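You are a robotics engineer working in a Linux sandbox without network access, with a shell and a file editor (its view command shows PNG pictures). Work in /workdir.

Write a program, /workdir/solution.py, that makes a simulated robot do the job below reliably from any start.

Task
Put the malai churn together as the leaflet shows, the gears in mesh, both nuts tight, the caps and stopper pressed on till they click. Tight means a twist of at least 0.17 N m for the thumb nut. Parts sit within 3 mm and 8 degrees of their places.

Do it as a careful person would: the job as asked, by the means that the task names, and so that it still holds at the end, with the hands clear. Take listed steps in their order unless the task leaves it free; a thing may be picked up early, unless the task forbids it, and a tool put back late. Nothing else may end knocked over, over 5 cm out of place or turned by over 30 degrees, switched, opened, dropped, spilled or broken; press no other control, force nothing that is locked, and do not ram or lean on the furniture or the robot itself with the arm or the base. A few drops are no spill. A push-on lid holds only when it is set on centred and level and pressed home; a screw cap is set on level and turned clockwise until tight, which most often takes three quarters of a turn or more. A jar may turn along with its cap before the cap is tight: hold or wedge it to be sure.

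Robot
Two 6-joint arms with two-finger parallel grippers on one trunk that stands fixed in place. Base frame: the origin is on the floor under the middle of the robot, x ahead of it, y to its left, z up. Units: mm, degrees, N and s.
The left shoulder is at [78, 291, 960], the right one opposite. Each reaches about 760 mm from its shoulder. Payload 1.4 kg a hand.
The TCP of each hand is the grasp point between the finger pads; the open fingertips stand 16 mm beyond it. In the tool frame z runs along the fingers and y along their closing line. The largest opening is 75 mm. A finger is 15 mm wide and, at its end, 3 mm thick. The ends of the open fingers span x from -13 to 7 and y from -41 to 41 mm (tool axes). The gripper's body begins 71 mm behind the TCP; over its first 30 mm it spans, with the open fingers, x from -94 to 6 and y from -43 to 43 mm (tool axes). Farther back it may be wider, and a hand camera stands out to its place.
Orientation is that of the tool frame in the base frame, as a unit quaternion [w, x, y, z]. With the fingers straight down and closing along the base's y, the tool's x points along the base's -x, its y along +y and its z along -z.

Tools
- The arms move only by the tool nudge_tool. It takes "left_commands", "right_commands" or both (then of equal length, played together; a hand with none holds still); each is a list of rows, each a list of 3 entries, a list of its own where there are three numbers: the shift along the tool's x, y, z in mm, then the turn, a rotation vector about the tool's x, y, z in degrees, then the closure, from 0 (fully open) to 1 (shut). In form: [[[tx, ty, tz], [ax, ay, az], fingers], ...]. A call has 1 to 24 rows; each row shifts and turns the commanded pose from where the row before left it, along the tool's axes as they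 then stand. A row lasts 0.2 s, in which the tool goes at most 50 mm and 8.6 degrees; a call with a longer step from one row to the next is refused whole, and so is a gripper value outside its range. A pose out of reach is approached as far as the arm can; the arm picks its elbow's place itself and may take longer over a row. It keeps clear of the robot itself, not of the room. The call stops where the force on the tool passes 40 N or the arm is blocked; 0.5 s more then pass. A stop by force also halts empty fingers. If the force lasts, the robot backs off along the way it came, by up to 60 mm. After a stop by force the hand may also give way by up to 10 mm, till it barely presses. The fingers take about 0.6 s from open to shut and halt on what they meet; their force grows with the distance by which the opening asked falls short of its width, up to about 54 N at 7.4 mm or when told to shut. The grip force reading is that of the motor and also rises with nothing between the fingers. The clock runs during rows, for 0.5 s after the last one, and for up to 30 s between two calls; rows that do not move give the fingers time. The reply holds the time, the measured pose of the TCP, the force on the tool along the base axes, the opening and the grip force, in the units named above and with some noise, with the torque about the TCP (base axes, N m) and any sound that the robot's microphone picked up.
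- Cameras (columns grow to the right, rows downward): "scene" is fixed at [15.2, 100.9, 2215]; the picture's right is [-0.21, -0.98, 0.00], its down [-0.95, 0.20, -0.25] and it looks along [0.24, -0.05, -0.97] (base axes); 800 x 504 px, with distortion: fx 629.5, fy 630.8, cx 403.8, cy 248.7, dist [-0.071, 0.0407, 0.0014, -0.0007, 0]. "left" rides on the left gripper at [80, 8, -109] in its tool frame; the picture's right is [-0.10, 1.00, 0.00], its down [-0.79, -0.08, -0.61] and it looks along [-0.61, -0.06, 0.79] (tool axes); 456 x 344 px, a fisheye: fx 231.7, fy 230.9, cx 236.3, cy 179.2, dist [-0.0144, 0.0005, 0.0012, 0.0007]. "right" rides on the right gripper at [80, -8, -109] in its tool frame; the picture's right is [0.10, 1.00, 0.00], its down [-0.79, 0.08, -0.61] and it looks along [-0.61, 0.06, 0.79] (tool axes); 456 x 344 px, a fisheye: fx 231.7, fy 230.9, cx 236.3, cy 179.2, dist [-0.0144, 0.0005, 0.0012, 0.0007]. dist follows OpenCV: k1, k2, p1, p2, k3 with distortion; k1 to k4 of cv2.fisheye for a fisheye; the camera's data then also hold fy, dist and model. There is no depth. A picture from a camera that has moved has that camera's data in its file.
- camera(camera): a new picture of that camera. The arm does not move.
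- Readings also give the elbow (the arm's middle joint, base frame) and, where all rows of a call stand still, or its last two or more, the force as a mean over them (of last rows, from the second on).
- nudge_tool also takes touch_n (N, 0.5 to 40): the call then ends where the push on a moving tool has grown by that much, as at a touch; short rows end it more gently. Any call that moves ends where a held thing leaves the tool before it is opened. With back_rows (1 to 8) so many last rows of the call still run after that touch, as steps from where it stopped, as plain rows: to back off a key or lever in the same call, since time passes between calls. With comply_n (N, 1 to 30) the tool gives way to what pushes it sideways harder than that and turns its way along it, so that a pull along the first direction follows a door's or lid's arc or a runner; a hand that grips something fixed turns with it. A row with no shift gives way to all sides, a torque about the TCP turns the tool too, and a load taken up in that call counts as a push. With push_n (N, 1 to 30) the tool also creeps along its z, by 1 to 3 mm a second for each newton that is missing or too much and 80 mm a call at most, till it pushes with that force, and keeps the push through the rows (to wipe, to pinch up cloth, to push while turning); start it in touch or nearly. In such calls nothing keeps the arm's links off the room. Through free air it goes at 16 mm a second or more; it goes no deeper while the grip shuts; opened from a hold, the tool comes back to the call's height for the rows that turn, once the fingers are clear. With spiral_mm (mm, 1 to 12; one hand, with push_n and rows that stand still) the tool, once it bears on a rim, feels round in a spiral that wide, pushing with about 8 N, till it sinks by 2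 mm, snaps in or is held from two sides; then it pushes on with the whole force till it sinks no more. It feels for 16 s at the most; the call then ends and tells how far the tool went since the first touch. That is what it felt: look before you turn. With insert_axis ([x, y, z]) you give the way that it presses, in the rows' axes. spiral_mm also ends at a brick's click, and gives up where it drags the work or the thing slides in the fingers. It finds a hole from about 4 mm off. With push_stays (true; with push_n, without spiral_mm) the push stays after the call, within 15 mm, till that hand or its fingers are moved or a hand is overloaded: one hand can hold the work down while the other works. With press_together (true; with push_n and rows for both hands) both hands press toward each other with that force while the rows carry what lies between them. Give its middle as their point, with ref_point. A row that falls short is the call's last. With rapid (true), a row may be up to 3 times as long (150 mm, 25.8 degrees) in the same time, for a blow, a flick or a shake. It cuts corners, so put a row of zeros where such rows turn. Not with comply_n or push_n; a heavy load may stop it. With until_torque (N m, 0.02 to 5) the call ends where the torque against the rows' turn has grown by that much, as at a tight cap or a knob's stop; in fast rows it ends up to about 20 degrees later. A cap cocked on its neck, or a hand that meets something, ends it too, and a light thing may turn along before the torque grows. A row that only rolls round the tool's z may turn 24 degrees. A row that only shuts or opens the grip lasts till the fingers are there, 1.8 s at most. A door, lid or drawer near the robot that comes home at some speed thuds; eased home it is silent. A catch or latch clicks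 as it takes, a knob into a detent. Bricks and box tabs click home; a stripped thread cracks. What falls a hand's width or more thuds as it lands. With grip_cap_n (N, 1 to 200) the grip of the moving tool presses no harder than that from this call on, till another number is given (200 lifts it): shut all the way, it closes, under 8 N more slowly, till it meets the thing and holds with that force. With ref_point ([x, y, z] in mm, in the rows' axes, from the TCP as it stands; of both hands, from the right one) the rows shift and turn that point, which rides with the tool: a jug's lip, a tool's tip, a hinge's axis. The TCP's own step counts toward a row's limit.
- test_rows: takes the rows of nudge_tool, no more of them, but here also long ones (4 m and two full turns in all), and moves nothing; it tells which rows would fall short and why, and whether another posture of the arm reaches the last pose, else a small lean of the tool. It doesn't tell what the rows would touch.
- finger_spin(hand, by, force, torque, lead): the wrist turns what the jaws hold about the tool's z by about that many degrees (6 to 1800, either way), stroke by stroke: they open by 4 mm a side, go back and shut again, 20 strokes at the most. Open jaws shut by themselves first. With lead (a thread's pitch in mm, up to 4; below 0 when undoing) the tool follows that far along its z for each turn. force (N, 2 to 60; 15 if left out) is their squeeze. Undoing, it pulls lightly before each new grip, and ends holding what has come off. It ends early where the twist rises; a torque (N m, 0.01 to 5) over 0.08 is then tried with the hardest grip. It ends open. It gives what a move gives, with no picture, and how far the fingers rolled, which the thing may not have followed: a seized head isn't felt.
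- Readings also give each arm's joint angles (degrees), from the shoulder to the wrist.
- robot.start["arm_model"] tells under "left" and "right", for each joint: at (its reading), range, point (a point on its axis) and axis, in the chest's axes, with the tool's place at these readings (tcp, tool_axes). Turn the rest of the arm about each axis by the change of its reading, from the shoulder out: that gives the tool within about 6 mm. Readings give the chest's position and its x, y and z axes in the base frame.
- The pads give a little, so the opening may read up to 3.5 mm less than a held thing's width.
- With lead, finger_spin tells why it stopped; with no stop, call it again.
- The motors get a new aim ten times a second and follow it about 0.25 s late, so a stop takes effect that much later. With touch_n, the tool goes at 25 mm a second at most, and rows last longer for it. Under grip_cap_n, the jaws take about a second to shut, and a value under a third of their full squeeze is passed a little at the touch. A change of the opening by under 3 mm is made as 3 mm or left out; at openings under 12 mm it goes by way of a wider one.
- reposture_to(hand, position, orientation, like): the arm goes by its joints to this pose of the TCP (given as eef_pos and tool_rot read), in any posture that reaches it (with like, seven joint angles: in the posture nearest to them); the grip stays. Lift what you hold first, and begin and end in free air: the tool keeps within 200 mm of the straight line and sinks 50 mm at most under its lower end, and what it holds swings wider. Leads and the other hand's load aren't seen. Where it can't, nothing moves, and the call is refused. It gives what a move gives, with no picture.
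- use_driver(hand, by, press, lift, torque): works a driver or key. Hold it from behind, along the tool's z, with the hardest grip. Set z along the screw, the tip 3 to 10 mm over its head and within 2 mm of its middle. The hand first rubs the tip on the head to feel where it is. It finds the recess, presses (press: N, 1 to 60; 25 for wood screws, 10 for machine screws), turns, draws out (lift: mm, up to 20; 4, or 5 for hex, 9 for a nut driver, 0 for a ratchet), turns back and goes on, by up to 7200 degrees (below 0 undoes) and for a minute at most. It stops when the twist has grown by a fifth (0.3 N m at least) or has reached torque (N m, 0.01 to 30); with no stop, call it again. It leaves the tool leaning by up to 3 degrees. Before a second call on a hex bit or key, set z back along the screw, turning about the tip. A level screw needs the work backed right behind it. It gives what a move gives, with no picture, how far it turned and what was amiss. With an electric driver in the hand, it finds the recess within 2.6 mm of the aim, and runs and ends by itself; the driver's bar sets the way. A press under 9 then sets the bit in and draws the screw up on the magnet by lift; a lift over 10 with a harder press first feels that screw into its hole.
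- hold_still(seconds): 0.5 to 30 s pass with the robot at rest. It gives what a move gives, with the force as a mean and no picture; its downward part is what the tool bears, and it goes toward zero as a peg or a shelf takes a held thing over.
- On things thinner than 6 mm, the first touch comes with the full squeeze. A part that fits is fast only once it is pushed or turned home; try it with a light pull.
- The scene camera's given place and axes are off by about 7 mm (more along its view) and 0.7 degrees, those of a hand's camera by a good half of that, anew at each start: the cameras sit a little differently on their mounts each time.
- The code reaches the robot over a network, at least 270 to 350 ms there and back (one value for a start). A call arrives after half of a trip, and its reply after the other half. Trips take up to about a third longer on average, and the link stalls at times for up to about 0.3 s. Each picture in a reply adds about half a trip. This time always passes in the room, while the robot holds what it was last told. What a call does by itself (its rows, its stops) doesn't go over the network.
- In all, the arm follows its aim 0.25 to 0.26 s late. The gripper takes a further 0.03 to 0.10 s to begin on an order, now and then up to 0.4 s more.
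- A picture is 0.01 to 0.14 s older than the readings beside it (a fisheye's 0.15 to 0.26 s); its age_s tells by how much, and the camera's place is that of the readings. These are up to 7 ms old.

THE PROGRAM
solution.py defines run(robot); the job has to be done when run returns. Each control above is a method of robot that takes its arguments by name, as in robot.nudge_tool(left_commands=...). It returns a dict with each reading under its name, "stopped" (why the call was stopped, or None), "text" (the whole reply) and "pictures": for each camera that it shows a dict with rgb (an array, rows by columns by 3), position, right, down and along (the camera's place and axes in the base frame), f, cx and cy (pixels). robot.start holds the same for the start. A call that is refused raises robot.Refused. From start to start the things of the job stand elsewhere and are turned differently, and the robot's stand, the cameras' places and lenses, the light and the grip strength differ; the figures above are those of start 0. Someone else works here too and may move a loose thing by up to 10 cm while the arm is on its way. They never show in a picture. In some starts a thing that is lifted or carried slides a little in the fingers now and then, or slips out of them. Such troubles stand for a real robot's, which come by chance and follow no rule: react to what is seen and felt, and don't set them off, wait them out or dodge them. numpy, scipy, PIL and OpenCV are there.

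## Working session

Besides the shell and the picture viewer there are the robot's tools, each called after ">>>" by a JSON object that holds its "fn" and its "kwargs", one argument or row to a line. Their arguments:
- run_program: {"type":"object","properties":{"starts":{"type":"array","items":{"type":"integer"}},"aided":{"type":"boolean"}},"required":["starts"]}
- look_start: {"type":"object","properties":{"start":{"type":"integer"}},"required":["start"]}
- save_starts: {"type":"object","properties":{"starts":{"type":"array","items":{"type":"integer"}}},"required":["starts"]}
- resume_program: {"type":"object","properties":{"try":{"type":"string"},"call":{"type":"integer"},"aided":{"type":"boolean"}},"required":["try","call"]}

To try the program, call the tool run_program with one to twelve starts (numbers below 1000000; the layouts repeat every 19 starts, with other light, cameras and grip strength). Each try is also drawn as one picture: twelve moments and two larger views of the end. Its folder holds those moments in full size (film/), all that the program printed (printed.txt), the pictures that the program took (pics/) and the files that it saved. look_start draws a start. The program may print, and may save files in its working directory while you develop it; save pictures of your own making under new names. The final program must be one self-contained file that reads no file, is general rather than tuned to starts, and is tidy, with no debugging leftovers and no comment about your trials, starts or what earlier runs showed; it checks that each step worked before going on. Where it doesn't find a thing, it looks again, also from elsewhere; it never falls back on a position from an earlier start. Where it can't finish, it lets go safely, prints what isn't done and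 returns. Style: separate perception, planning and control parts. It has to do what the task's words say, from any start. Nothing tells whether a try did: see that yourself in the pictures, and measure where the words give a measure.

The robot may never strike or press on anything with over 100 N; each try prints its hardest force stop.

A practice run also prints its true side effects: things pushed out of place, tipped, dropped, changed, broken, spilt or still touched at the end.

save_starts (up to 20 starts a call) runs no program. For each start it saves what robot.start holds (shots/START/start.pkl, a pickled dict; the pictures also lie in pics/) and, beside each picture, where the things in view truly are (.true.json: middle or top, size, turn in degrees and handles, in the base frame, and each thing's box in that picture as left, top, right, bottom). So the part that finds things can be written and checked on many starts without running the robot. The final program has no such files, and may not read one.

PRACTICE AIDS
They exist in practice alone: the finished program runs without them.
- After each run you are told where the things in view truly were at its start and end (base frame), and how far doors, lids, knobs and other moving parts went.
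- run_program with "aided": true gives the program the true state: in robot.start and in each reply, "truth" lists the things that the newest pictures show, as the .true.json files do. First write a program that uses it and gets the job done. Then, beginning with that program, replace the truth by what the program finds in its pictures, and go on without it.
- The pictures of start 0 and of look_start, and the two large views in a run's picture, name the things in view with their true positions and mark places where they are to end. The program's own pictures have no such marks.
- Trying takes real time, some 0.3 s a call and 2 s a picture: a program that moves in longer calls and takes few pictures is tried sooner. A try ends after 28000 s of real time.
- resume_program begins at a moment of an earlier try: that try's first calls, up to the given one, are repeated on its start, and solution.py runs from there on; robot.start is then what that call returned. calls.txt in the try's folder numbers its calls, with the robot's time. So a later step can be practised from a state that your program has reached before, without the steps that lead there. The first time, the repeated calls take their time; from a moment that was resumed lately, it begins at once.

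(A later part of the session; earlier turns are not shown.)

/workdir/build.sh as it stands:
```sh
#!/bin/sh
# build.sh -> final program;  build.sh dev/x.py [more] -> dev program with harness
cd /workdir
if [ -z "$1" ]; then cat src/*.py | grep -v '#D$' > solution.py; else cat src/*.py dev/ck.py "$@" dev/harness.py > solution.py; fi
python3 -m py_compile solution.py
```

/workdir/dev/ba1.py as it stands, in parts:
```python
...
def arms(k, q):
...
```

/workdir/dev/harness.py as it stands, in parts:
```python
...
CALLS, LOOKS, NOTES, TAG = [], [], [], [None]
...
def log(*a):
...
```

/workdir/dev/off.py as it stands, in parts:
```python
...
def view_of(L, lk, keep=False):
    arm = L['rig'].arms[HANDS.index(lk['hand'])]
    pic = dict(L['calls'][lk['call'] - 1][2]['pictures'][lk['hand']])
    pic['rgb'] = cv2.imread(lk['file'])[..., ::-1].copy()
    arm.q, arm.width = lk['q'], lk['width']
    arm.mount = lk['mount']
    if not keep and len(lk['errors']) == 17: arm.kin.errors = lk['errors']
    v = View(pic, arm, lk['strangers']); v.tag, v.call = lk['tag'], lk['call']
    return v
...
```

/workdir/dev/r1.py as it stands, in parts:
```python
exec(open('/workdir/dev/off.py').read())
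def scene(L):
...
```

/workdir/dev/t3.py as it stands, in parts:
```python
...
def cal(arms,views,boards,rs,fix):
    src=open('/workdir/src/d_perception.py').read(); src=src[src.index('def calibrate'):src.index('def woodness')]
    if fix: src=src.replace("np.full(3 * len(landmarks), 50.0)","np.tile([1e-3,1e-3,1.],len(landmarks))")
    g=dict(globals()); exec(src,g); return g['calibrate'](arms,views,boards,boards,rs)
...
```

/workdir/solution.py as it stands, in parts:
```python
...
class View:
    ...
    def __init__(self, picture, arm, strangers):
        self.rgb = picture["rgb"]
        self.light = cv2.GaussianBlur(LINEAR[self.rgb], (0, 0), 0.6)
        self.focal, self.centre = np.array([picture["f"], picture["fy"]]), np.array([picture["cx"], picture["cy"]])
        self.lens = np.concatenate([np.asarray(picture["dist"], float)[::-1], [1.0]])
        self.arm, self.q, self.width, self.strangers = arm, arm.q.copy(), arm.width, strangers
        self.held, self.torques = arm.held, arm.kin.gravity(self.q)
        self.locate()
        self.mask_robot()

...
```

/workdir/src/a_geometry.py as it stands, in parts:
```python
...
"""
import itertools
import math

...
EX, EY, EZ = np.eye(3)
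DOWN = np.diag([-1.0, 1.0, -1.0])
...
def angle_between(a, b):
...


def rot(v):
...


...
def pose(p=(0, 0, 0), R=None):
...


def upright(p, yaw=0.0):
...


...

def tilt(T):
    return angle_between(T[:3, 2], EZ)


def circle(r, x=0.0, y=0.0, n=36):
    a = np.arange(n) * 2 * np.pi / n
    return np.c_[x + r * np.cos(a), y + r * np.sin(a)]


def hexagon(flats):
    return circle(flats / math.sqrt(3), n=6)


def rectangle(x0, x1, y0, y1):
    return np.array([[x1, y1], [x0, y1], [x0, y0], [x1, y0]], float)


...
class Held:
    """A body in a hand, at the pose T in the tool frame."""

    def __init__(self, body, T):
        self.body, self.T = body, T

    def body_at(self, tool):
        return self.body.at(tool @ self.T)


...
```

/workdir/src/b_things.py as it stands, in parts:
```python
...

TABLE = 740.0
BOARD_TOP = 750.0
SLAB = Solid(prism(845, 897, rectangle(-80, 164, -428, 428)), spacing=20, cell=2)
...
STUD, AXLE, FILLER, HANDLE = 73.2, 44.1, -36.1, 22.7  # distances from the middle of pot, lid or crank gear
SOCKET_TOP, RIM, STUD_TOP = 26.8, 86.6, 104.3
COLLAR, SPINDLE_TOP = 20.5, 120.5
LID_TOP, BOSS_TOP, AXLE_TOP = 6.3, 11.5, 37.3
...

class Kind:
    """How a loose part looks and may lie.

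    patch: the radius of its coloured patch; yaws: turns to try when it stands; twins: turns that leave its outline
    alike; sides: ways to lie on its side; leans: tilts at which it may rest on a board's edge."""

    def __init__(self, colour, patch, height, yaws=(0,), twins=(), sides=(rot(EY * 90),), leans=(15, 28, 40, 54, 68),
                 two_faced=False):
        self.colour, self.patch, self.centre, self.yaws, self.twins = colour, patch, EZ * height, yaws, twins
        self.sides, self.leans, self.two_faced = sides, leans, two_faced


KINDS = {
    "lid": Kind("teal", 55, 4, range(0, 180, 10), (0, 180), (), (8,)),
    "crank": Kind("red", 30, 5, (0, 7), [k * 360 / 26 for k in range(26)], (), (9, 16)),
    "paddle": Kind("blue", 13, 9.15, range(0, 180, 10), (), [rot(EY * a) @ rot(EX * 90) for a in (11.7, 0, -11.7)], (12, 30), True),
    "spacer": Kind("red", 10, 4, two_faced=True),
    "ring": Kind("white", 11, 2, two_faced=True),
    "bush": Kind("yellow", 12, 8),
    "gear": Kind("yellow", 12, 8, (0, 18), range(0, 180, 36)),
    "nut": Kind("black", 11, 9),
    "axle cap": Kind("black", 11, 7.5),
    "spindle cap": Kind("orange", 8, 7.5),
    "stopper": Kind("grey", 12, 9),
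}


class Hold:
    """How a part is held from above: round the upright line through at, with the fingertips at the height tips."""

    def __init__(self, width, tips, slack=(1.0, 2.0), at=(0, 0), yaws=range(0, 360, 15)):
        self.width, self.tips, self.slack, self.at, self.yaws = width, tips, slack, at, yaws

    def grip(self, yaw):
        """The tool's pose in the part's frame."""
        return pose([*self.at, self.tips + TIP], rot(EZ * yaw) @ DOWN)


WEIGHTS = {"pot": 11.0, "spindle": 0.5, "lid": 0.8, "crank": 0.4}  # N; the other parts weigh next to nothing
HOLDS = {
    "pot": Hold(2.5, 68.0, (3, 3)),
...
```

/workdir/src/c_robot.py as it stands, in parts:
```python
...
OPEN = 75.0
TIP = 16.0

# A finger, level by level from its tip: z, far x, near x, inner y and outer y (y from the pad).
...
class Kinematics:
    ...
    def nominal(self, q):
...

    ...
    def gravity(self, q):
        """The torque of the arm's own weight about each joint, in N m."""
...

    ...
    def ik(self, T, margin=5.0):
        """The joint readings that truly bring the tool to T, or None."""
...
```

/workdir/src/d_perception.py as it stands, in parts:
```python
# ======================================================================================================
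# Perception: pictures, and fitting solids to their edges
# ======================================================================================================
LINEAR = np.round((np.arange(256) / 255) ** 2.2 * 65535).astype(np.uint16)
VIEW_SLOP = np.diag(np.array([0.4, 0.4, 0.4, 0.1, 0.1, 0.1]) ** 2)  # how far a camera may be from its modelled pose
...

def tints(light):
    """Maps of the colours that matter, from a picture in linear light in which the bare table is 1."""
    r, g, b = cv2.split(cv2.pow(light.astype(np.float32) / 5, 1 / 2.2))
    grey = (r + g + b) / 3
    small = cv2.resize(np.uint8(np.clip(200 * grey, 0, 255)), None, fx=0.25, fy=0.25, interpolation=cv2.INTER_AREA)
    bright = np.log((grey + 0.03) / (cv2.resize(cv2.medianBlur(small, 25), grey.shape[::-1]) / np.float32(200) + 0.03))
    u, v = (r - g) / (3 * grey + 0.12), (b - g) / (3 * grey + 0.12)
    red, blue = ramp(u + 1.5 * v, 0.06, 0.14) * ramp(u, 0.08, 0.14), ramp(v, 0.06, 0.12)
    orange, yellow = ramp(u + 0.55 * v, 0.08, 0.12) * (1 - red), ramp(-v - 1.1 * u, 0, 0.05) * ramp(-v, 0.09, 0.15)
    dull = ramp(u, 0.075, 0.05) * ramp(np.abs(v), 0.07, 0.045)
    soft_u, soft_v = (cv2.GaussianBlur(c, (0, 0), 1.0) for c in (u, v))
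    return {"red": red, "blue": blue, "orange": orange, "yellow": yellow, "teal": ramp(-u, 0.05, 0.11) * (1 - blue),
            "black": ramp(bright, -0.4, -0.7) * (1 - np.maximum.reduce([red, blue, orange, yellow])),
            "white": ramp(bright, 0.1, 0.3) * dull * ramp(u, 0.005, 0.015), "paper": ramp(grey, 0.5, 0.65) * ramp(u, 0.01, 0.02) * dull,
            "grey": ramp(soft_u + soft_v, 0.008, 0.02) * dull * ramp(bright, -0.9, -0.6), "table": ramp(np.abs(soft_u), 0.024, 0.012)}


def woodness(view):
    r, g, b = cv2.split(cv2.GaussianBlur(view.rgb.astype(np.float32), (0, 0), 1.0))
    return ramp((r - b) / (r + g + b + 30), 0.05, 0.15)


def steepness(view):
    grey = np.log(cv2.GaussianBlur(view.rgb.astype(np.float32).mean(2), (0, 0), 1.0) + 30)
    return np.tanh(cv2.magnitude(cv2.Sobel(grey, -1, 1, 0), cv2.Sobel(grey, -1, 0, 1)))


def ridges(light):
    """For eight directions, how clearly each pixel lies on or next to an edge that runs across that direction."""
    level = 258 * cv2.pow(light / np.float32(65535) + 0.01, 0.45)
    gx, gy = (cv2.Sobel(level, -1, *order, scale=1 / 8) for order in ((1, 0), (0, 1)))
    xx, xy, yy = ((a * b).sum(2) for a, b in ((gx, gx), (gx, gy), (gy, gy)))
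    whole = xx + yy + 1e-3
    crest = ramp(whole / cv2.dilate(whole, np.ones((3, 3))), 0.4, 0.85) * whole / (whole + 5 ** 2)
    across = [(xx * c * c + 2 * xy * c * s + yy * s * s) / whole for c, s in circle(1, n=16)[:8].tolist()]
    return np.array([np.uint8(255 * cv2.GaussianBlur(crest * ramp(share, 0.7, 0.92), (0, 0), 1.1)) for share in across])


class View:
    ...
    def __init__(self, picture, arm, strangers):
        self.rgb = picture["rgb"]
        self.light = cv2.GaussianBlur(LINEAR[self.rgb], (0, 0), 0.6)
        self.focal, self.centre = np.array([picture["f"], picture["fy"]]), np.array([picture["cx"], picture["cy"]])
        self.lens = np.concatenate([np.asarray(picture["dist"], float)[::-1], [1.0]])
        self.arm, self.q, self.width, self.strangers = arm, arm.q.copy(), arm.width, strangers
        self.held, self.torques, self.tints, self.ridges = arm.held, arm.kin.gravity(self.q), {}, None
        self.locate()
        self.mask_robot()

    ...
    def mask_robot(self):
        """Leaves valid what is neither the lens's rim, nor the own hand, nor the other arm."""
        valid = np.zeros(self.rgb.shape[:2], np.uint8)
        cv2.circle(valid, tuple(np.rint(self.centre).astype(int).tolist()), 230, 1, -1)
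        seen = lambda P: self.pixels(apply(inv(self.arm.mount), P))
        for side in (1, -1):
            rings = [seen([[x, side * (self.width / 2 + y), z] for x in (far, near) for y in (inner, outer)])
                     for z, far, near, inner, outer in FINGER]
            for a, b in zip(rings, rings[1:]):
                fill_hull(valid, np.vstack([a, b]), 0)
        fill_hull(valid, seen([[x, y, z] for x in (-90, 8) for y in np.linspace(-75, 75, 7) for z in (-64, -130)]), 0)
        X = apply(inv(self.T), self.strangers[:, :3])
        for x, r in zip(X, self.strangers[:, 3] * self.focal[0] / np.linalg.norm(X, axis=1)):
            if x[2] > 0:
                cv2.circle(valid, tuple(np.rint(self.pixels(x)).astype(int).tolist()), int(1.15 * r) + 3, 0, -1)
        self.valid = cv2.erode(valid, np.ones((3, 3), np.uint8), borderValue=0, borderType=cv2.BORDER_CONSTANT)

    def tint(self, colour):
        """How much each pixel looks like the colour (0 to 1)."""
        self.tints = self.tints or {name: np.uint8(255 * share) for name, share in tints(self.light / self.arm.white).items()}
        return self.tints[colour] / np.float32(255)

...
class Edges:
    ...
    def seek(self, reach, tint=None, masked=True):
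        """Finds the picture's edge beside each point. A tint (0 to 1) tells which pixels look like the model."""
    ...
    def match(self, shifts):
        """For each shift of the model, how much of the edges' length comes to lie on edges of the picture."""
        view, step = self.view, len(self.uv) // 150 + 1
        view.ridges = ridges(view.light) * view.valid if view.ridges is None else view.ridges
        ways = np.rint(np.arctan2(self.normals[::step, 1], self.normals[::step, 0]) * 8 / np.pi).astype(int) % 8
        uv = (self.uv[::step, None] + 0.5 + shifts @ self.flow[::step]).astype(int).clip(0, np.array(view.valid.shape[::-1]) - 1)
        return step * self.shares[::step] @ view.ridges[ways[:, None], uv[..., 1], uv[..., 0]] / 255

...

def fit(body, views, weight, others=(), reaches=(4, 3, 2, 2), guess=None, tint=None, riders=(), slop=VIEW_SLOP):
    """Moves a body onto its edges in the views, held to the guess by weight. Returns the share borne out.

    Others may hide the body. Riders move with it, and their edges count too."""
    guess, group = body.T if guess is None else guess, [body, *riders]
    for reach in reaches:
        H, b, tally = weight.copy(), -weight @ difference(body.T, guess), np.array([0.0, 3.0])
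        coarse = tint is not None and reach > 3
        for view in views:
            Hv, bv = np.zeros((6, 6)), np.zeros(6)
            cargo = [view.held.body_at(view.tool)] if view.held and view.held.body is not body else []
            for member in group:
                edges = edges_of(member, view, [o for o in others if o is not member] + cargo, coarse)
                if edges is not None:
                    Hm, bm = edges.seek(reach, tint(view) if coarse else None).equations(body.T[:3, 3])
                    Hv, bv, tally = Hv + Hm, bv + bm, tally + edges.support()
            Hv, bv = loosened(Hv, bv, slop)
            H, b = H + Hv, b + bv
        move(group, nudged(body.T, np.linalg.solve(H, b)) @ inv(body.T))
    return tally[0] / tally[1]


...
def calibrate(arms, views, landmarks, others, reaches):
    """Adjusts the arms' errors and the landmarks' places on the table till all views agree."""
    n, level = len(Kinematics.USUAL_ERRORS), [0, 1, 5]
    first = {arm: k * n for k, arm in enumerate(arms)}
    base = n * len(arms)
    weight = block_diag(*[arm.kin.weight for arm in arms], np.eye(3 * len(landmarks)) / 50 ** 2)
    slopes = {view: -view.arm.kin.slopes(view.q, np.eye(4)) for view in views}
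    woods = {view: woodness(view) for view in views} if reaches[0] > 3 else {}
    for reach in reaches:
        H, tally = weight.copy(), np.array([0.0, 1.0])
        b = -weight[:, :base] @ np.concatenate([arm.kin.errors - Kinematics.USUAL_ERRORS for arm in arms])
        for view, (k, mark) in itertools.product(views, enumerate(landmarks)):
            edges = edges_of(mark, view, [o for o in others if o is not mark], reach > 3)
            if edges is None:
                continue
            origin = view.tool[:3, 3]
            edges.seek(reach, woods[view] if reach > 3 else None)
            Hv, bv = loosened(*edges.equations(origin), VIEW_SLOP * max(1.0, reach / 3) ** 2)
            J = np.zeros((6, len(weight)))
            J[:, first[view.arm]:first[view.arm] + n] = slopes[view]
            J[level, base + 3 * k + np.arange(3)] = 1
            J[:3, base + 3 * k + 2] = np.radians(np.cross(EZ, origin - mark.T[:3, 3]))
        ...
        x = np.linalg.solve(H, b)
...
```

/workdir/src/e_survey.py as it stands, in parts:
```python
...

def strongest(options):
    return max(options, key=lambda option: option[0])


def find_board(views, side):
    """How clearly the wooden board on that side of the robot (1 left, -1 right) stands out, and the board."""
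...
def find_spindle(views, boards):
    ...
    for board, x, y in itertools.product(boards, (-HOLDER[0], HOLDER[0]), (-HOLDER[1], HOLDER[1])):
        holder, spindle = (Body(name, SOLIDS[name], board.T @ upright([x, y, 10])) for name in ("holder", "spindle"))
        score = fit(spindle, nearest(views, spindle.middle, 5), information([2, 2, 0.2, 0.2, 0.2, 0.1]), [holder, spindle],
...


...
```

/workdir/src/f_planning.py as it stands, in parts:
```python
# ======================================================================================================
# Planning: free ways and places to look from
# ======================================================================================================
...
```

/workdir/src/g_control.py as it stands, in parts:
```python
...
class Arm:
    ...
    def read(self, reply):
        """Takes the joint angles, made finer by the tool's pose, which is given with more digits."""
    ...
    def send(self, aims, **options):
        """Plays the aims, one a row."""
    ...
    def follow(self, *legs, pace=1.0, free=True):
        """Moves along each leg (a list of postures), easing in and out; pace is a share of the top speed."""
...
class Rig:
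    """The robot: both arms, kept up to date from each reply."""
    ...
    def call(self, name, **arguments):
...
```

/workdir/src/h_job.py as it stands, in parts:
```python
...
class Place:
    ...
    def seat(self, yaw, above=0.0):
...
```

```bash
cd /workdir; python3 - <<'E'
import cv2,numpy as np
cv2.imwrite(f'tmp/a.png',np.vstack([cv2.imread(f'tmp/bad_{n}.png') for n in ['0_paddle','10_paddle','5_nut','8_stopper','2_ring']]))
E
grep -h paddle tmp/r3[ab].txt | cut -c1-90; cat tmp/r3[ab].txt | awk '{print}' | grep -v paddle | python3 -c "
import sys,re,collections
d=collections.defaultdict(list)
for l in sys.stdin:
    m=re.match(r'\S+\s+(\d+) (.{11}) (\S+) \[(.*?)\]',l); d[m[2]].append((float(m[3]),float(m[4] or 0)))
for k,v in d.items(): print(k,sorted(a for a,b in v),'alt max',max(b for a,b in v))"
```

```text
BAD 0 paddle      0.48 [] err [2.1 2.2 1.8] tilt 88 true 90 flat False d [136, 137, 196] 1
ok  0 paddle      0.49 [] err [ 0.   1.4 -1.2] tilt 89 true 90 flat False d [133, 136, 138
ok  3 paddle      0.56 [] err [ 0.   0.6 -1.8] tilt 90 true 90 flat False d [134, 138, 142
ok  3 paddle      0.54 [] err [-0.6  0.5 -1.5] tilt 89 true 90 flat False d [133, 138, 144
BAD 10 paddle      0.62 [] err [-0.8 -1.5  0.9] tilt 6 true 0 flat False d [143, 146, 147]
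ok  10 paddle      0.46 [] err [ 0.2 -1.8  0.5] tilt 89 true 90 flat False d [243, 257, 28
ok  2 paddle      0.70 [] err [-0.3 -1.   0.8] tilt 12 true 12 flat False d [161, 205, 248
ok  2 paddle      0.83 [] err [-0.6 -0.2  0.1] tilt 0 true 0 flat True d [201, 203, 251] 1
ok  6 paddle      0.72 [] err [-0.3  0.3  0. ] tilt 12 true 12 flat False d [139, 142, 144
ok  6 paddle      0.71 [] err [ 0.5 -0.4  0.1] tilt 1 true 0 flat True d [131, 162, 170] 1
ok  8 paddle      0.79 [] err [-1.7 -0.7  0.3] tilt 0 true 0 flat True d [167, 206, 307] 1
ok  8 paddle      0.86 [] err [-0.7 -0.6  0.4] tilt 0 true 0 flat True d [141, 169, 169] 0
ok  1 paddle      0.64 [] err [-0.7  0.6  0.1] tilt 0 true 0 flat True d [142, 144, 146] 1
ok  1 paddle      0.50 [] err [-0.5  0.1  0.3] tilt 0 true 0 flat True d [132, 194, 271] 2
ok  4 paddle      0.59 [] err [-1.   0.4 -1.4] tilt 88 true 90 flat False d [135, 136, 164
ok  4 paddle      0.78 [] err [-0.8  0.1  0.3] tilt 0 true 0 flat True d [141, 144, 144] 1
ok  11 paddle      0.66 [] err [-0.1  0.2 -0.4] tilt 88 true 90 flat False d [136, 161, 29
ok  11 paddle      0.71 [] err [-0.6  0.6  0.2] tilt 0 true 0 flat True d [142, 167, 167] 
ok  5 paddle      0.50 [] err [-0.4  0.5  0.7] tilt 0 true 0 flat True d [141, 142, 142] 1
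ok  5 paddle      0.80 [] err [0.2 0.4 0.1] tilt 0 true 0 flat True d [140, 168, 200] 1.4s
ok  7 paddle      0.74 [] err [ 0.6 -1.6  0.4] tilt 0 true 0 flat True d [170, 205, 254] 1
ok  7 paddle      0.57 [] err [-0.3 -1.3  0.4] tilt 0 true 0 flat True d [142, 144, 148] 1
ok  9 paddle      0.69 [] err [ 0.3 -0.7  0.2] tilt 0 true 0 flat True d [134, 159, 195] 2
ok  9 paddle      0.78 [] err [ 0.4 -0.2  0.5] tilt 0 true 0 flat True d [138, 143, 159] 1
spacer      [0.56, 0.59, 0.6, 0.67, 0.69, 0.69, 0.7, 0.71, 0.72, 0.72, 0.74, 0.74] alt max 0.0
lid         [0.67, 0.7, 0.7, 0.73, 0.73, 0.73, 0.74, 0.75, 0.77, 0.77, 0.78, 0.8] alt max 0.0
bush        [0.14, 0.47, 0.54, 0.55, 0.57, 0.57, 0.58, 0.59, 0.6, 0.61, 0.63, 0.68] alt max 0.38
gear        [0.49, 0.54, 0.6, 0.63, 0.63, 0.66, 0.67, 0.67, 0.68, 0.69, 0.72, 0.72] alt max 0.46
ring        [0.62, 0.63, 0.65, 0.65, 0.65, 0.66, 0.67, 0.68, 0.69, 0.7, 0.71, 0.79] alt max 0.38
crank       [0.49, 0.6, 0.61, 0.61, 0.61, 0.62, 0.62, 0.64, 0.66, 0.67, 0.68, 0.71] alt max 0.0
axle cap    [0.41, 0.46, 0.46, 0.49, 0.53, 0.56, 0.57, 0.59, 0.61, 0.62, 0.64, 0.67] alt max 0.42
spindle cap [0.58, 0.63, 0.64, 0.64, 0.64, 0.67, 0.68, 0.71, 0.71, 0.76, 0.77, 0.8] alt max 0.0
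stopper     [0.07, 0.43, 0.52, 0.54, 0.57, 0.59, 0.61, 0.61, 0.62, 0.62, 0.63, 0.64] alt max 0.21
nut         [0.51, 0.52, 0.53, 0.53, 0.53, 0.54, 0.54, 0.55, 0.55, 0.55, 0.55, 0.55, 0.56, 0.56, 0.56, 0.57, 0.58, 0.59, 0.59, 0.6, 0.61, 0.61, 0.63, 0.65] alt max 0.42
```

View /workdir/tmp/a.png

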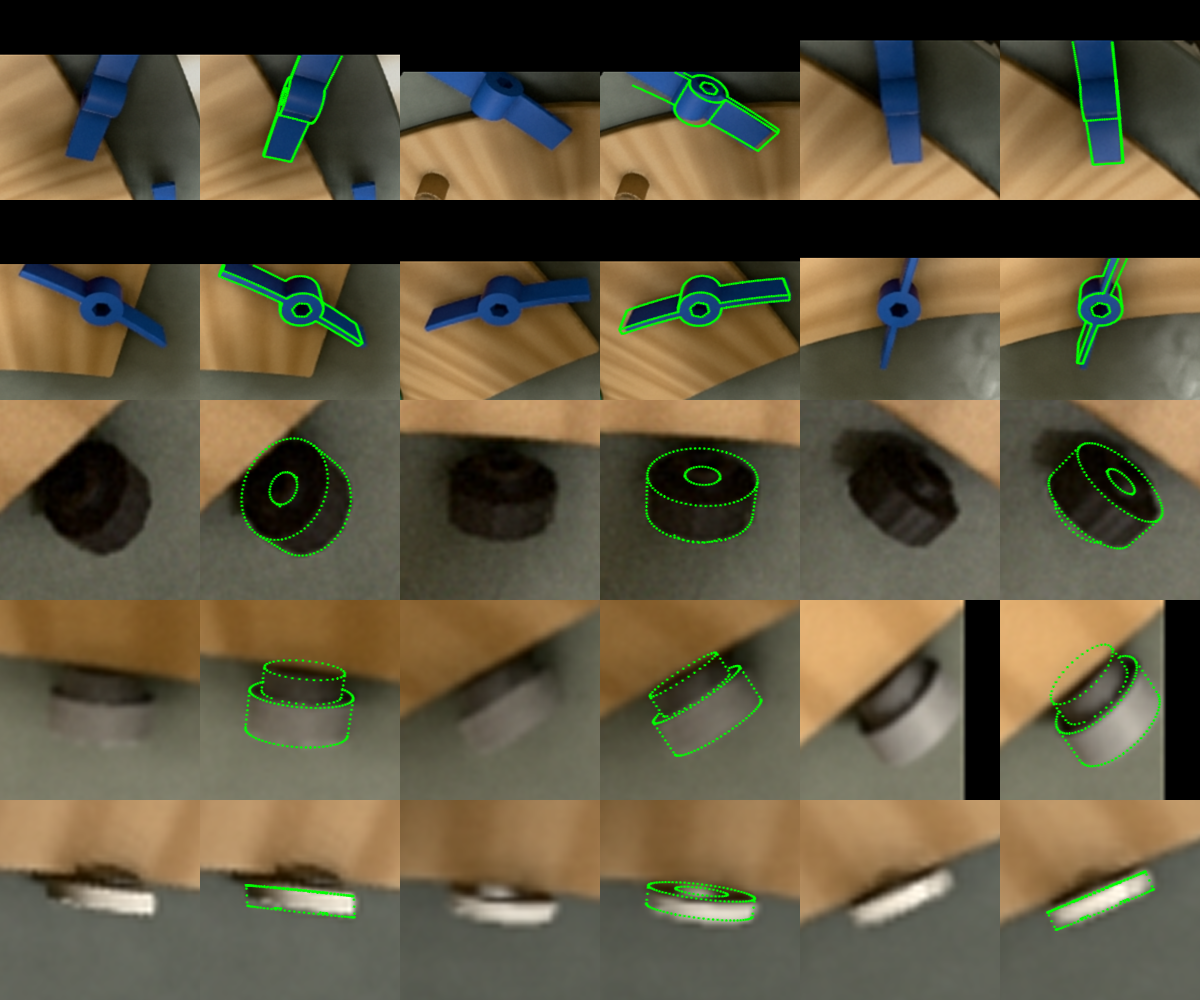

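```bash
cd /workdir; cat > dev/p7.py <<'E'
def station(arm, x, y, z, yaw, lean):
    s = 1 if arm.hand == 'left' else -1
    return arm.kin.ik(pose([x, s * y, z], rot(EZ * s * yaw) @ rot(-EY * lean) @ DOWN))
def centre(arm):
    out = []; a0 = arm.aim.copy()
    for s in (1, -1):
        arm.send([a0 - s * 3 * k / 3 for k in range(1, 4)]); arm.send([a0 + s * (-3 + 6 * min(k / 6, 1) ** .6) for k in range(1, 8)]); out.append(arm.aim - arm.reading)
    arm.send([a0]); return (out[0] + out[1]) / 2
def run(robot):
    rig = Rig(robot); arm = rig.arms[0]
    for st in ((330, 300, 960, 0, 10), (380, 120, 940, 50, 0), (300, 350, 950, -40, -10)):
        arm.follow([station(arm, *st)]); log('centre', centre(arm))
        arm.aim = arm.aim + np.array([1, -1.5, 1, 2, -2, 2]); log('corrupt', centre(arm))
        q = arm.reading.copy(); T = arm.kin.nominal(q); t0 = CALLS[-1][2]['clock']
        r = rig.call('reposture_to', hand='left', position=T[:3, 3].tolist(), orientation=np.roll(Rotation.from_matrix(T[:3, :3]).as_quat(), 1).tolist(), like=np.insert(q, 2, 0).tolist())
        log('moved', arm.reading - q, r['stopped'], r['clock'] - t0, r['text'][:80].replace('\n', ' '), r['text'][-150:].replace('\n', ' '))
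        arm.aim = q; log('after', centre(arm))
E
./build.sh dev/p7.py; python3 - <<'E'
import json,glob
for n in range(19):
    T=json.load(open(glob.glob(f'/workdir/shots/{n}/pics/*scene*.true.json')[0])); T=T if isinstance(T,list) else T.get('things',T)
    print(n,[(t['centre'][:2],t['yaw']) for t in T if t['name']=='churn pot'],end='; ')
E
```

```text
0 [([466.0, 73.0], 178.0)]; 1 [([385.0, -15.0], -114.0)]; 2 [([310.0, 119.0], 151.0)]; 3 [([486.0, 119.0], -28.0)]; 4 [([396.0, 43.0], -43.0)]; 5 [([430.0, 27.0], 164.0)]; 6 [([398.0, 57.0], -7.0)]; 7 [([456.0, -51.0], 19.0)]; 8 [([393.0, 57.0], 23.0)]; 9 [([431.0, 4.0], 35.0)]; 10 [([379.0, -3.0], 5.0)]; 11 [([479.0, 50.0], 143.0)]; 12 [([363.0, 14.0], -145.0)]; 13 [([490.0, 30.0], -22.0)]; 14 [([463.0, 107.0], -148.0)]; 15 [([427.0, -53.0], -175.0)]; 16 [([474.0, 25.0], 17.0)]; 17 [([251.0, 104.0], -125.0)]; 18 [([329.0, -29.0], -48.0)]; 
```

>>> {"fn": "run_program", "kwargs": {
  "starts": [4],
  "aided": true
}}

```text
start 4: the program ran to its end; ended at 92 s after 51 calls; force stops 0; side effects: none; picture: runs/017_start4/film.png
truly, at the start (base frame, mm): churn pot middle [396.0, 43.0, 792.0], turned -43.0 degrees; churn spindle middle [337.0, 266.0, 810.0], turned -90.0 degrees; churn paddle middle [262.0, 431.0, 751.0], turned 116.0 degrees; churn paddle middle [347.0, 431.0, 759.0], turned 88.0 degrees; paddle spacer middle [422.0, 455.0, 754.0], turned 98.0 degrees; churn lid middle [494.0, 337.0, 769.0], turned -90.0 degrees; brass bush middle [405.0, -334.0, 757.0], turned 164.0 degrees; small gear middle [410.0, -198.0, 759.0], turned 94.0 degrees; thrust ring middle [474.0, -279.0, 752.0], turned 29.0 degrees; crank gear middle [549.0, -227.0, 771.0], turned -113.0 degrees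; axle cap middle [263.0, -317.0, 747.0], turned -82.0 degrees; spindle cap middle [382.0, -257.0, 757.0], turned -89.0 degrees; filler stopper middle [322.0, -334.0, 758.0], turned -152.0 degrees; thumb nut middle [313.0, -215.0, 757.0], turned 119.0 degrees; thumb nut middle [419.0, -291.0, 757.0], turned -160.0 degrees; gear board middle [422.0, -244.0, 745.0], turned -89.0 degrees
truly, at the end (base frame, mm): churn pot middle [396.0, 43.0, 792.0], turned -43.0 degrees; churn spindle middle [337.0, 266.0, 810.0], turned -90.0 degrees; churn paddle middle [262.0, 431.0, 751.0], turned 116.0 degrees; churn paddle middle [347.0, 431.0, 759.0], turned 88.0 degrees; paddle spacer middle [422.0, 455.0, 754.0], turned 98.0 degrees; churn lid middle [494.0, 337.0, 769.0], turned -90.0 degrees; brass bush middle [405.0, -334.0, 757.0], turned 164.0 degrees; small gear middle [410.0, -198.0, 759.0], turned 94.0 degrees; thrust ring middle [474.0, -279.0, 752.0], turned 29.0 degrees; crank gear middle [549.0, -227.0, 771.0], turned -113.0 degrees; axle cap middle [263.0, -317.0, 747.0], turned -82.0 degrees; spindle cap middle [382.0, -257.0, 757.0], turned -89.0 degrees; filler stopper middle [322.0, -334.0, 758.0], turned -152.0 degrees; thumb nut middle [313.0, -215.0, 757.0], turned 119.0 degrees; thumb nut middle [419.0, -291.0, 757.0], turned -160.0 degrees; paddle board middle [426.0, 337.0, 754.0], turned -90.0 degrees
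```

```bash
cd /workdir; cat runs/017*/log.txt | cut -c1-330
```

```text
[6 1s] centre [ 0.02 -0.3  -0.08 -0.15 -0.1  -0.02]
[11 1s] corrupt [ 1.13 -1.64  0.86  1.83 -2.03  2.04]
[12 1s] moved [ 0.06  0.01 -0.02  0.3   0.1   0.29] None 1.1000000000000014 clock: 21.1 left_eef_pos: [340.7, 295.6, 966.9] left_tool_rot: [0.119, 0.002, 0. 9, 89.7, 14.0] right_elbow: [128.1, -281.8, 1219.0] chest position: [0.1, -0.1, 959.8] chest axes: [[1.0, 0.0, 0.0], [0.0, 1.0, 0.0], [0.0, 0.0, 1.0]]
[17 1s] after [ 0.08 -0.13 -0.31  0.01 -0.01 -0.01]
[23 1s] centre [ 0.09 -0.33  0.02 -0.1  -0.07  0.15]
[28 1s] corrupt [ 1.15 -1.88  1.02  1.89 -2.12  2.13]
[29 1s] moved [-0.04 -0.02  0.07 -0.03 -0.05  0.14] None 1.0 clock: 51.3 left_eef_pos: [387.8, 116.3, 943.7] left_tool_rot: [0.001, -0.419, 0 9, 89.7, 14.0] right_elbow: [128.1, -281.8, 1219.0] chest position: [0.1, -0.1, 959.8] chest axes: [[1.0, 0.0, 0.0], [0.0, 1.0, 0.0], [0.0, 0.0, 1.0]]
[34 1s] after [ 0.07 -0.42  0.17 -0.22  0.08  0.13]
[40 1s] centre [-0.16 -0.17 -0.28  0.12 -0.07 -0.14]
[45 1s] corrupt [ 1.12 -1.65  0.72  2.18 -1.99  2.08]
[46 1s] moved [-0.05 -0.04 -0.03 -0.09  0.14  0.1 ] None 1.0999999999999943 clock: 82.8 left_eef_pos: [300.3, 356.1, 955.2] left_tool_rot: [-0.072, 0.346, 0 9, 89.7, 14.0] right_elbow: [128.1, -281.8, 1219.0] chest position: [0.1, -0.1, 959.8] chest axes: [[1.0, 0.0, 0.0], [0.0, 1.0, 0.0], [0.0, 0.0, 1.0]]
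[51 1s] after [-0.05 -0.32 -0.11 -0.03  0.08 -0.02]
```

```bash
cd /workdir; cp -r src tmp/src_v1; python3 - <<'E'
p='src/b_things.py'; s=open(p).read()
a=s.index('class Kind:')
s=s[:a]+'''class Kind:
    """How a loose part looks and may lie.

    patch: the radius of its coloured patch; yaws: turns to try when it stands; twins: turns that leave its outline
    alike; sides: ways to lie on its side; leans: tilts at which it may rest on a board's edge; rights: the tilt from
    which it surely falls back onto its foot."""

    def __init__(self, colour, patch, height, yaws=(0,), twins=(), sides=(rot(EY * 90),), leans=(15, 28, 40, 54, 68),
                 rights=20, two_faced=False):
        self.colour, self.patch, self.centre, self.yaws, self.twins = colour, patch, EZ * height, yaws, twins
        self.sides, self.leans, self.rights, self.two_faced = sides, leans, rights, two_faced
        self.round = len(yaws) == 1


KINDS = {
    "lid": Kind("teal", 55, 4, range(0, 180, 10), (0, 180), (), (8,), 10),
    "crank": Kind("red", 30, 5, (0, 7), [k * 360 / 26 for k in range(26)], (), (9, 16)),
    "paddle": Kind("blue", 13, 9.15, range(0, 180, 10), (), [rot(EY * a) @ rot(EX * 90) for a in (11.7, 0, -11.7)], (12, 30),
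                   35, True),
    "spacer": Kind("red", 10, 4, rights=35, two_faced=True),
    "gear": Kind("yellow", 12, 8, (0, 18), range(0, 180, 36), rights=30),
    "bush": Kind("yellow", 12, 8),
    "nut": Kind("black", 11, 9),
    "axle cap": Kind("black", 11, 7.5),
    "spindle cap": Kind("orange", 8, 7.5),
    "stopper": Kind("grey", 12, 9),
    "ring": Kind("white", 11, 2, rights=35, two_faced=True),
}
LOOKALIKES = [("gear", "bush"), ("nut", "axle cap"), ("stopper", "ring")]
WEIGHTS = {"pot": 11.0, "spindle": 0.5, "lid": 0.8, "crank": 0.4}  # N; the other parts weigh next to nothing
ANY_YAW = range(0, 360, 15)


class Grip:
    """A way to hold a part: the tool's pose T in the part's frame, the pinched point and the part's width there.

    The tool may end up higher by slack."""

    def __init__(self, T, pinch, width, slack=1.0, cost=0.0):
        self.T, self.pinch, self.width, self.slack, self.cost = T, np.array(pinch, float), width, slack, cost


def from_above(width, tips, slack=2.0, at=(0, 0), yaws=ANY_YAW):
    """Grips along the part's axis, round the upright line through at, with the fingertips at the height tips."""
    return [Grip(pose([*at, tips + TIP], rot(EZ * yaw) @ DOWN), (*at, tips + 4), width, slack) for yaw in yaws]


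def from_any_side(width, pinch, closings=None, reaches=(9, 6, 3), offsets=(0, 3, -3)):
    """Grips that pinch a point along one of the closing lines, with the fingertips past it by one of the reaches."""
    for closing in np.c_[circle(1, n=24), np.zeros(24)] if closings is None else closings:
        for lean in range(0, 360, 10):
            z = rot(closing * lean) @ (EY if closing[2] else -EZ)
            R = np.array([np.cross(closing, z), closing, z]).T
            for reach, offset in itertools.product(reaches, offsets):
                yield Grip(pose(pinch + R @ [-offset, 0, reach - TIP], R), pinch, width, cost=(9 - reach + abs(offset)) / 3)


def turned_about_z(axis, yaws):
    return [rot(EZ * yaw) @ axis for yaw in yaws]


ACROSS_PADDLE = (0, 180, 15, -15, 165, 195, 30, -30, 150, 210)
UPRIGHT_GRIPS = {
    "spindle": from_above(8.1, 88.0, 4, yaws=range(0, 360, 60)),
    "paddle": from_above(21.8, 7.0, 3, yaws=ACROSS_PADDLE),
    "spacer": from_above(19.7, 1.0),
    "lid": from_above(9.8, 15.0, at=(0, AXLE)),
    "ring": from_above(22.7, 0.0, 0.5),
    "bush": from_above(23.6, 8.0, 1.7),
    "stopper": from_above(26.0, 8.5),
    "nut": from_above(25.1, 5.0, 2.5),
    "crank": from_above(14.8, 18.0, 3, (0, HANDLE)),
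    "gear": from_above(18.4, 11.5, 1.5),
    "spindle cap": from_above(15.9, 3.5),
    "axle cap": from_above(18.2, 3.5),
}
PINCHES = {
    "pot": [(4.5, (55.4 * c, 55.4 * s, 76), turned_about_z(np.array([c, s, 0]), (0, 180)), (9,), (0,))
            for c, s in circle(1, n=12) if abs(s) > 0.6],
    "spindle": [(8.1, (0, 0, 100), turned_about_z(EY, range(0, 360, 60)))],
    "paddle": [(21.8, (0, 0, 12), turned_about_z(EY, ACROSS_PADDLE)), (18.3, (25, 0, 9.15), (EZ, -EZ), (7, 4), (0,)),
               (18.3, (-25, 0, 9.15), (EZ, -EZ), (7, 4), (0,))],
    "spacer": [(19.7, (0, 0, 4))],
    "lid": [(9.8, (0, AXLE, 24))],
    "ring": [(22.7, (0, 0, 2), None, (6, 3, 1.5))],
    "bush": [(23.6, (0, 0, 10))],
    "stopper": [(26.0, (0, 0, 11))],
    "nut": [(25.1, (0, 0, 9.7))],
    "crank": [(14.8, (0, HANDLE, 27))],
    "gear": [(28.0, (0, 0, 5.5))],
    "spindle cap": [(15.9, (0, 0, 7))],
    "axle cap": [(18.2, (0, 0, 7))],
}


class Place:
    """Where a part goes: onto its host at xy and the height z, turned by one of the yaws.

    It gets there through mouths, each a host and the height of its top, and is let go drop above its seat.
    Then it may have to be pressed or screwed home."""

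    def __init__(self, name, host, xy, z, mouths, yaws=ANY_YAW, drop=0.0, home=None):
        self.name, self.host, self.xy, self.z, self.mouths = name, host, xy, z, mouths
        self.yaws, self.drop, self.home = yaws, drop, home


MIDDLE = (0, 0)
ON_SPINDLE, ON_AXLE, IN_LID, ON_STUDS = ("spindle", SPINDLE_TOP), ("lid", AXLE_TOP), ("lid", LID_TOP), ("pot", STUD_TOP)
LEAFLET_STEPS = [
    Place("spindle", "pot", MIDDLE, SOCKET_TOP - COLLAR, [("pot", SOCKET_TOP)], (30, 210)),
    Place("paddle", "spindle", MIDDLE, 24.7, [ON_SPINDLE], (-30, 150), 12),
    Place("spacer", "spindle", MIDDLE, 43.0, [ON_SPINDLE], drop=6),
    Place("paddle", "spindle", MIDDLE, 51.0, [ON_SPINDLE], (30, 210), 4),
    Place("lid", "pot", MIDDLE, RIM, [ON_SPINDLE, ON_STUDS], (0, 180)),
    Place("ring", "lid", (0, AXLE), BOSS_TOP, [ON_AXLE], drop=4),
    Place("bush", "lid", MIDDLE, 0.1, [ON_SPINDLE, IN_LID], home="push"),
    Place("stopper", "lid", (0, FILLER), 0.3, [IN_LID], home="click"),
    Place("nut", "pot", (STUD, 0), RIM + LID_TOP, [ON_STUDS], drop=4, home="screw"),
    Place("nut", "pot", (-STUD, 0), RIM + LID_TOP, [ON_STUDS], drop=4, home="screw"),
    Place("crank", "lid", (0, AXLE), BOSS_TOP + 4, [ON_AXLE], (0,)),
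    Place("gear", "spindle", MIDDLE, 94.3, [ON_SPINDLE], range(0, 360, 60)),
    Place("spindle cap", "spindle", MIDDLE, 112.0, [ON_SPINDLE], home="click"),
    Place("axle cap", "lid", (0, AXLE), 28.2, [ON_AXLE], home="click"),
]


'''
s=s.replace('''TABLE = 740.0
''','''TIP = 16.0  # how far the fingertips stand beyond the TCP
TABLE = 740.0
''',1)
open(p,'w').write(s)
p='src/c_robot.py'; s=open(p).read()
s=s.replace('TIP = 16.0\n','')
open(p,'w').write(s)

p='src/a_geometry.py'; s=open(p).read()
s=s.replace('import itertools\n','import functools\nimport itertools\n')
s=s.replace('''    """A body in a hand, at the pose T in the tool frame."""

    def __init__(self, body, T):
        self.body, self.T = body, T
''','''    """A body that a hand holds by a grip, at the pose T in the tool frame."""

    def __init__(self, body, grip, T):
        self.body, self.grip, self.T = body, grip, T
''')
s=s.replace('''def tilt(T):
    return angle_between(T[:3, 2], EZ)
''','''def tilt(T):
    return angle_between(T[:3, 2], EZ)


def lean(tool):
    return 180 - tilt(tool)


def level_distance(a, b):
    return np.linalg.norm(np.asarray(a)[..., :2] - np.asarray(b)[..., :2], axis=-1)


def strongest(options):
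    """Of tuples that begin with a score, the one with the highest score, or None."""
    return max(options, key=lambda option: option[0], default=None)
''')
open(p,'w').write(s)
s=open('src/b_things.py').read().replace('''        for lean in range(0, 360, 10):
            z = rot(closing * lean)''','''        for angle in range(0, 360, 10):
            z = rot(closing * angle)''')
open('src/b_things.py','w').write(s)

p='src/d_perception.py'; s=open(p).read()
s=s.replace('''def tints(light):
    """Maps of the colours that matter, from a picture in linear light in which the bare table is 1."""
    r, g, b = cv2.split(cv2.pow(light.astype(np.float32) / 5, 1 / 2.2))''','''def tints(light):
    """Maps of the colours that matter, from a picture in linear light in which the bare table is 1."""
    r, g, b = cv2.split(cv2.pow(light.astype(np.float32) / 5, 1 / 2.2))''')
s=s.replace('''def woodness(view):
    r, g, b = cv2.split(cv2.GaussianBlur(view.rgb.astype(np.float32), (0, 0), 1.0))''','''@functools.lru_cache(maxsize=48)
def tint_of(view, colour):
    return np.uint8(255 * tints(view.light / view.arm.white)[colour])


def softened(view):
    return cv2.GaussianBlur(255 * cv2.pow(view.light / np.float32(65535), 1 / 2.2), (0, 0), 0.8)


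def woodness(view):
    r, g, b = cv2.split(softened(view))''')
s=s.replace('''np.log(cv2.GaussianBlur(view.rgb.astype(np.float32).mean(2), (0, 0), 1.0) + 30)''','''np.log(softened(view).mean(2) + 30)''')
s=s.replace('''def ridges(light):
    """For eight directions, how clearly each pixel lies on or next to an edge that runs across that direction."""
    level = 258 * cv2.pow(light / np''','''@functools.lru_cache(maxsize=5)
def ridges(view):
    """For eight directions, how clearly each pixel lies on or next to an edge that runs across that direction."""
    level = 258 * cv2.pow(view.light / np''')
s=s.replace('''0.4, 0.85) * whole / (whole + 5 ** 2)''','''0.4, 0.85) * whole / (whole + 5 ** 2) * view.valid''')
s=s.replace('''        self.rgb = picture["rgb"]
        self.light = cv2.GaussianBlur(LINEAR[self.rgb], (0, 0), 0.6)''','''        self.light = cv2.GaussianBlur(LINEAR[picture["rgb"]], (0, 0), 0.6)''')
s=s.replace('''self.held, self.torques, self.tints, self.ridges = arm.held, arm.kin.gravity(self.q), {}, None''','''self.held, self.torques = arm.held, arm.kin.gravity(self.q)''')
s=s.replace('np.zeros(self.rgb.shape[:2], np.uint8)','np.zeros(self.light.shape[:2], np.uint8)')
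s=s.replace('''        self.tints = self.tints or {name: np.uint8(255 * share) for name, share in tints(self.light / self.arm.white).items()}
        return self.tints[colour] / np.float32(255)''','''        return tint_of(self, colour) / np.float32(255)''')
s=s.replace('''        view.ridges = ridges(view.light) * view.valid if view.ridges is None else view.ridges
''','')
s=s.replace('view.ridges[ways','ridges(view)[ways')
s=s.replace('''    woods = {view: woodness(view) for view in views} if reaches[0] > 3 else {}
''','''    woods = {view: woodness(view) for view in views} if reaches[0] > 5 else {}
''').replace('''[o for o in others if o is not mark], reach > 3)''','''[o for o in others if o is not mark], bool(woods) and reach > 3)''').replace('''edges.seek(reach, woods[view] if reach > 3 else None)''','''edges.seek(reach, woods.get(view) if reach > 3 else None)''')
# fit no longer needs tints
s=s.replace('''reaches=(4, 3, 2, 2), guess=None, tint=None, riders=(), slop=VIEW_SLOP):''','''reaches=(4, 3, 2, 2), guess=None, riders=(), slop=VIEW_SLOP):''')
s=s.replace('''        coarse = tint is not None and reach > 3
''','').replace('''[o for o in others if o is not member] + cargo, coarse)''','''[o for o in others if o is not member] + cargo)''').replace('edges.seek(reach, tint(view) if coarse else None).equations','edges.seek(reach).equations')
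open(p,'w').write(s)

p='src/e_survey.py'; s=open(p).read()
s=s.replace('''def strongest(options):
    return max(options, key=lambda option: option[0])


''','')
s=s.replace('''board.T @ upright([x, y, 10]))''','''board.T @ upright([x, y, 10]))''')
a=s.index('# ======================================================================================================\n# Planning') if '# Planning' in s else len(s)
s=s[:a]
open(p,'w').write(s)
p='dev/off.py'; s=open(p).read()
s=s.replace("v.tag, v.call = lk['tag'], lk['call']","v.tag, v.call, v.rgb = lk['tag'], lk['call'], pic['rgb']")
open(p,'w').write(s)
E
tail -5 src/e_survey.py; head -8 src/f_planning.py; python3 - <<'E'
import json,glob,numpy as np
for n in (2,12,14,15,16,17,18):
    T=json.load(open(glob.glob(f'/workdir/shots/{n}/pics/*scene*.true.json')[0])); T=T if isinstance(T,list) else T.get('things',T)
    print(n,[(t['name'].split()[-1],[int(x) for x in t['centre'][:2]],t.get('tilt')) for t in T if t['centre'][0]<235 or np.hypot(t['centre'][0]-60,abs(t['centre'][1])-300)>560 and 'leaf' not in t['name']])
E
```

```text
    if kind.two_faced and tilt(body.T) > 90:
        body.T = body.T @ pose(EZ * 2 * kind.centre[2], rot(EX * 180))
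    return score, body


# ======================================================================================================
# Planning: free ways and places to look from
# ======================================================================================================

ROOMY = 30.0  # clearances are not told apart beyond this


def gap_between(a, b):
2 [('paddle', [216, 385], 12), ('spacer', [219, 444], 0), ('gear', [216, -140], 27)]
12 [('paddle', [211, 266], 0), ('ring', [213, -369], 0)]
14 [('lid', [610, 431], 0)]
15 []
16 []
17 [('paddle', [188, 441], 0), ('paddle', [233, 560], 0), ('cap', [167, -162], 0)]
18 [('paddle', [193, 159], 90), ('ring', [234, -285], 55)]
```

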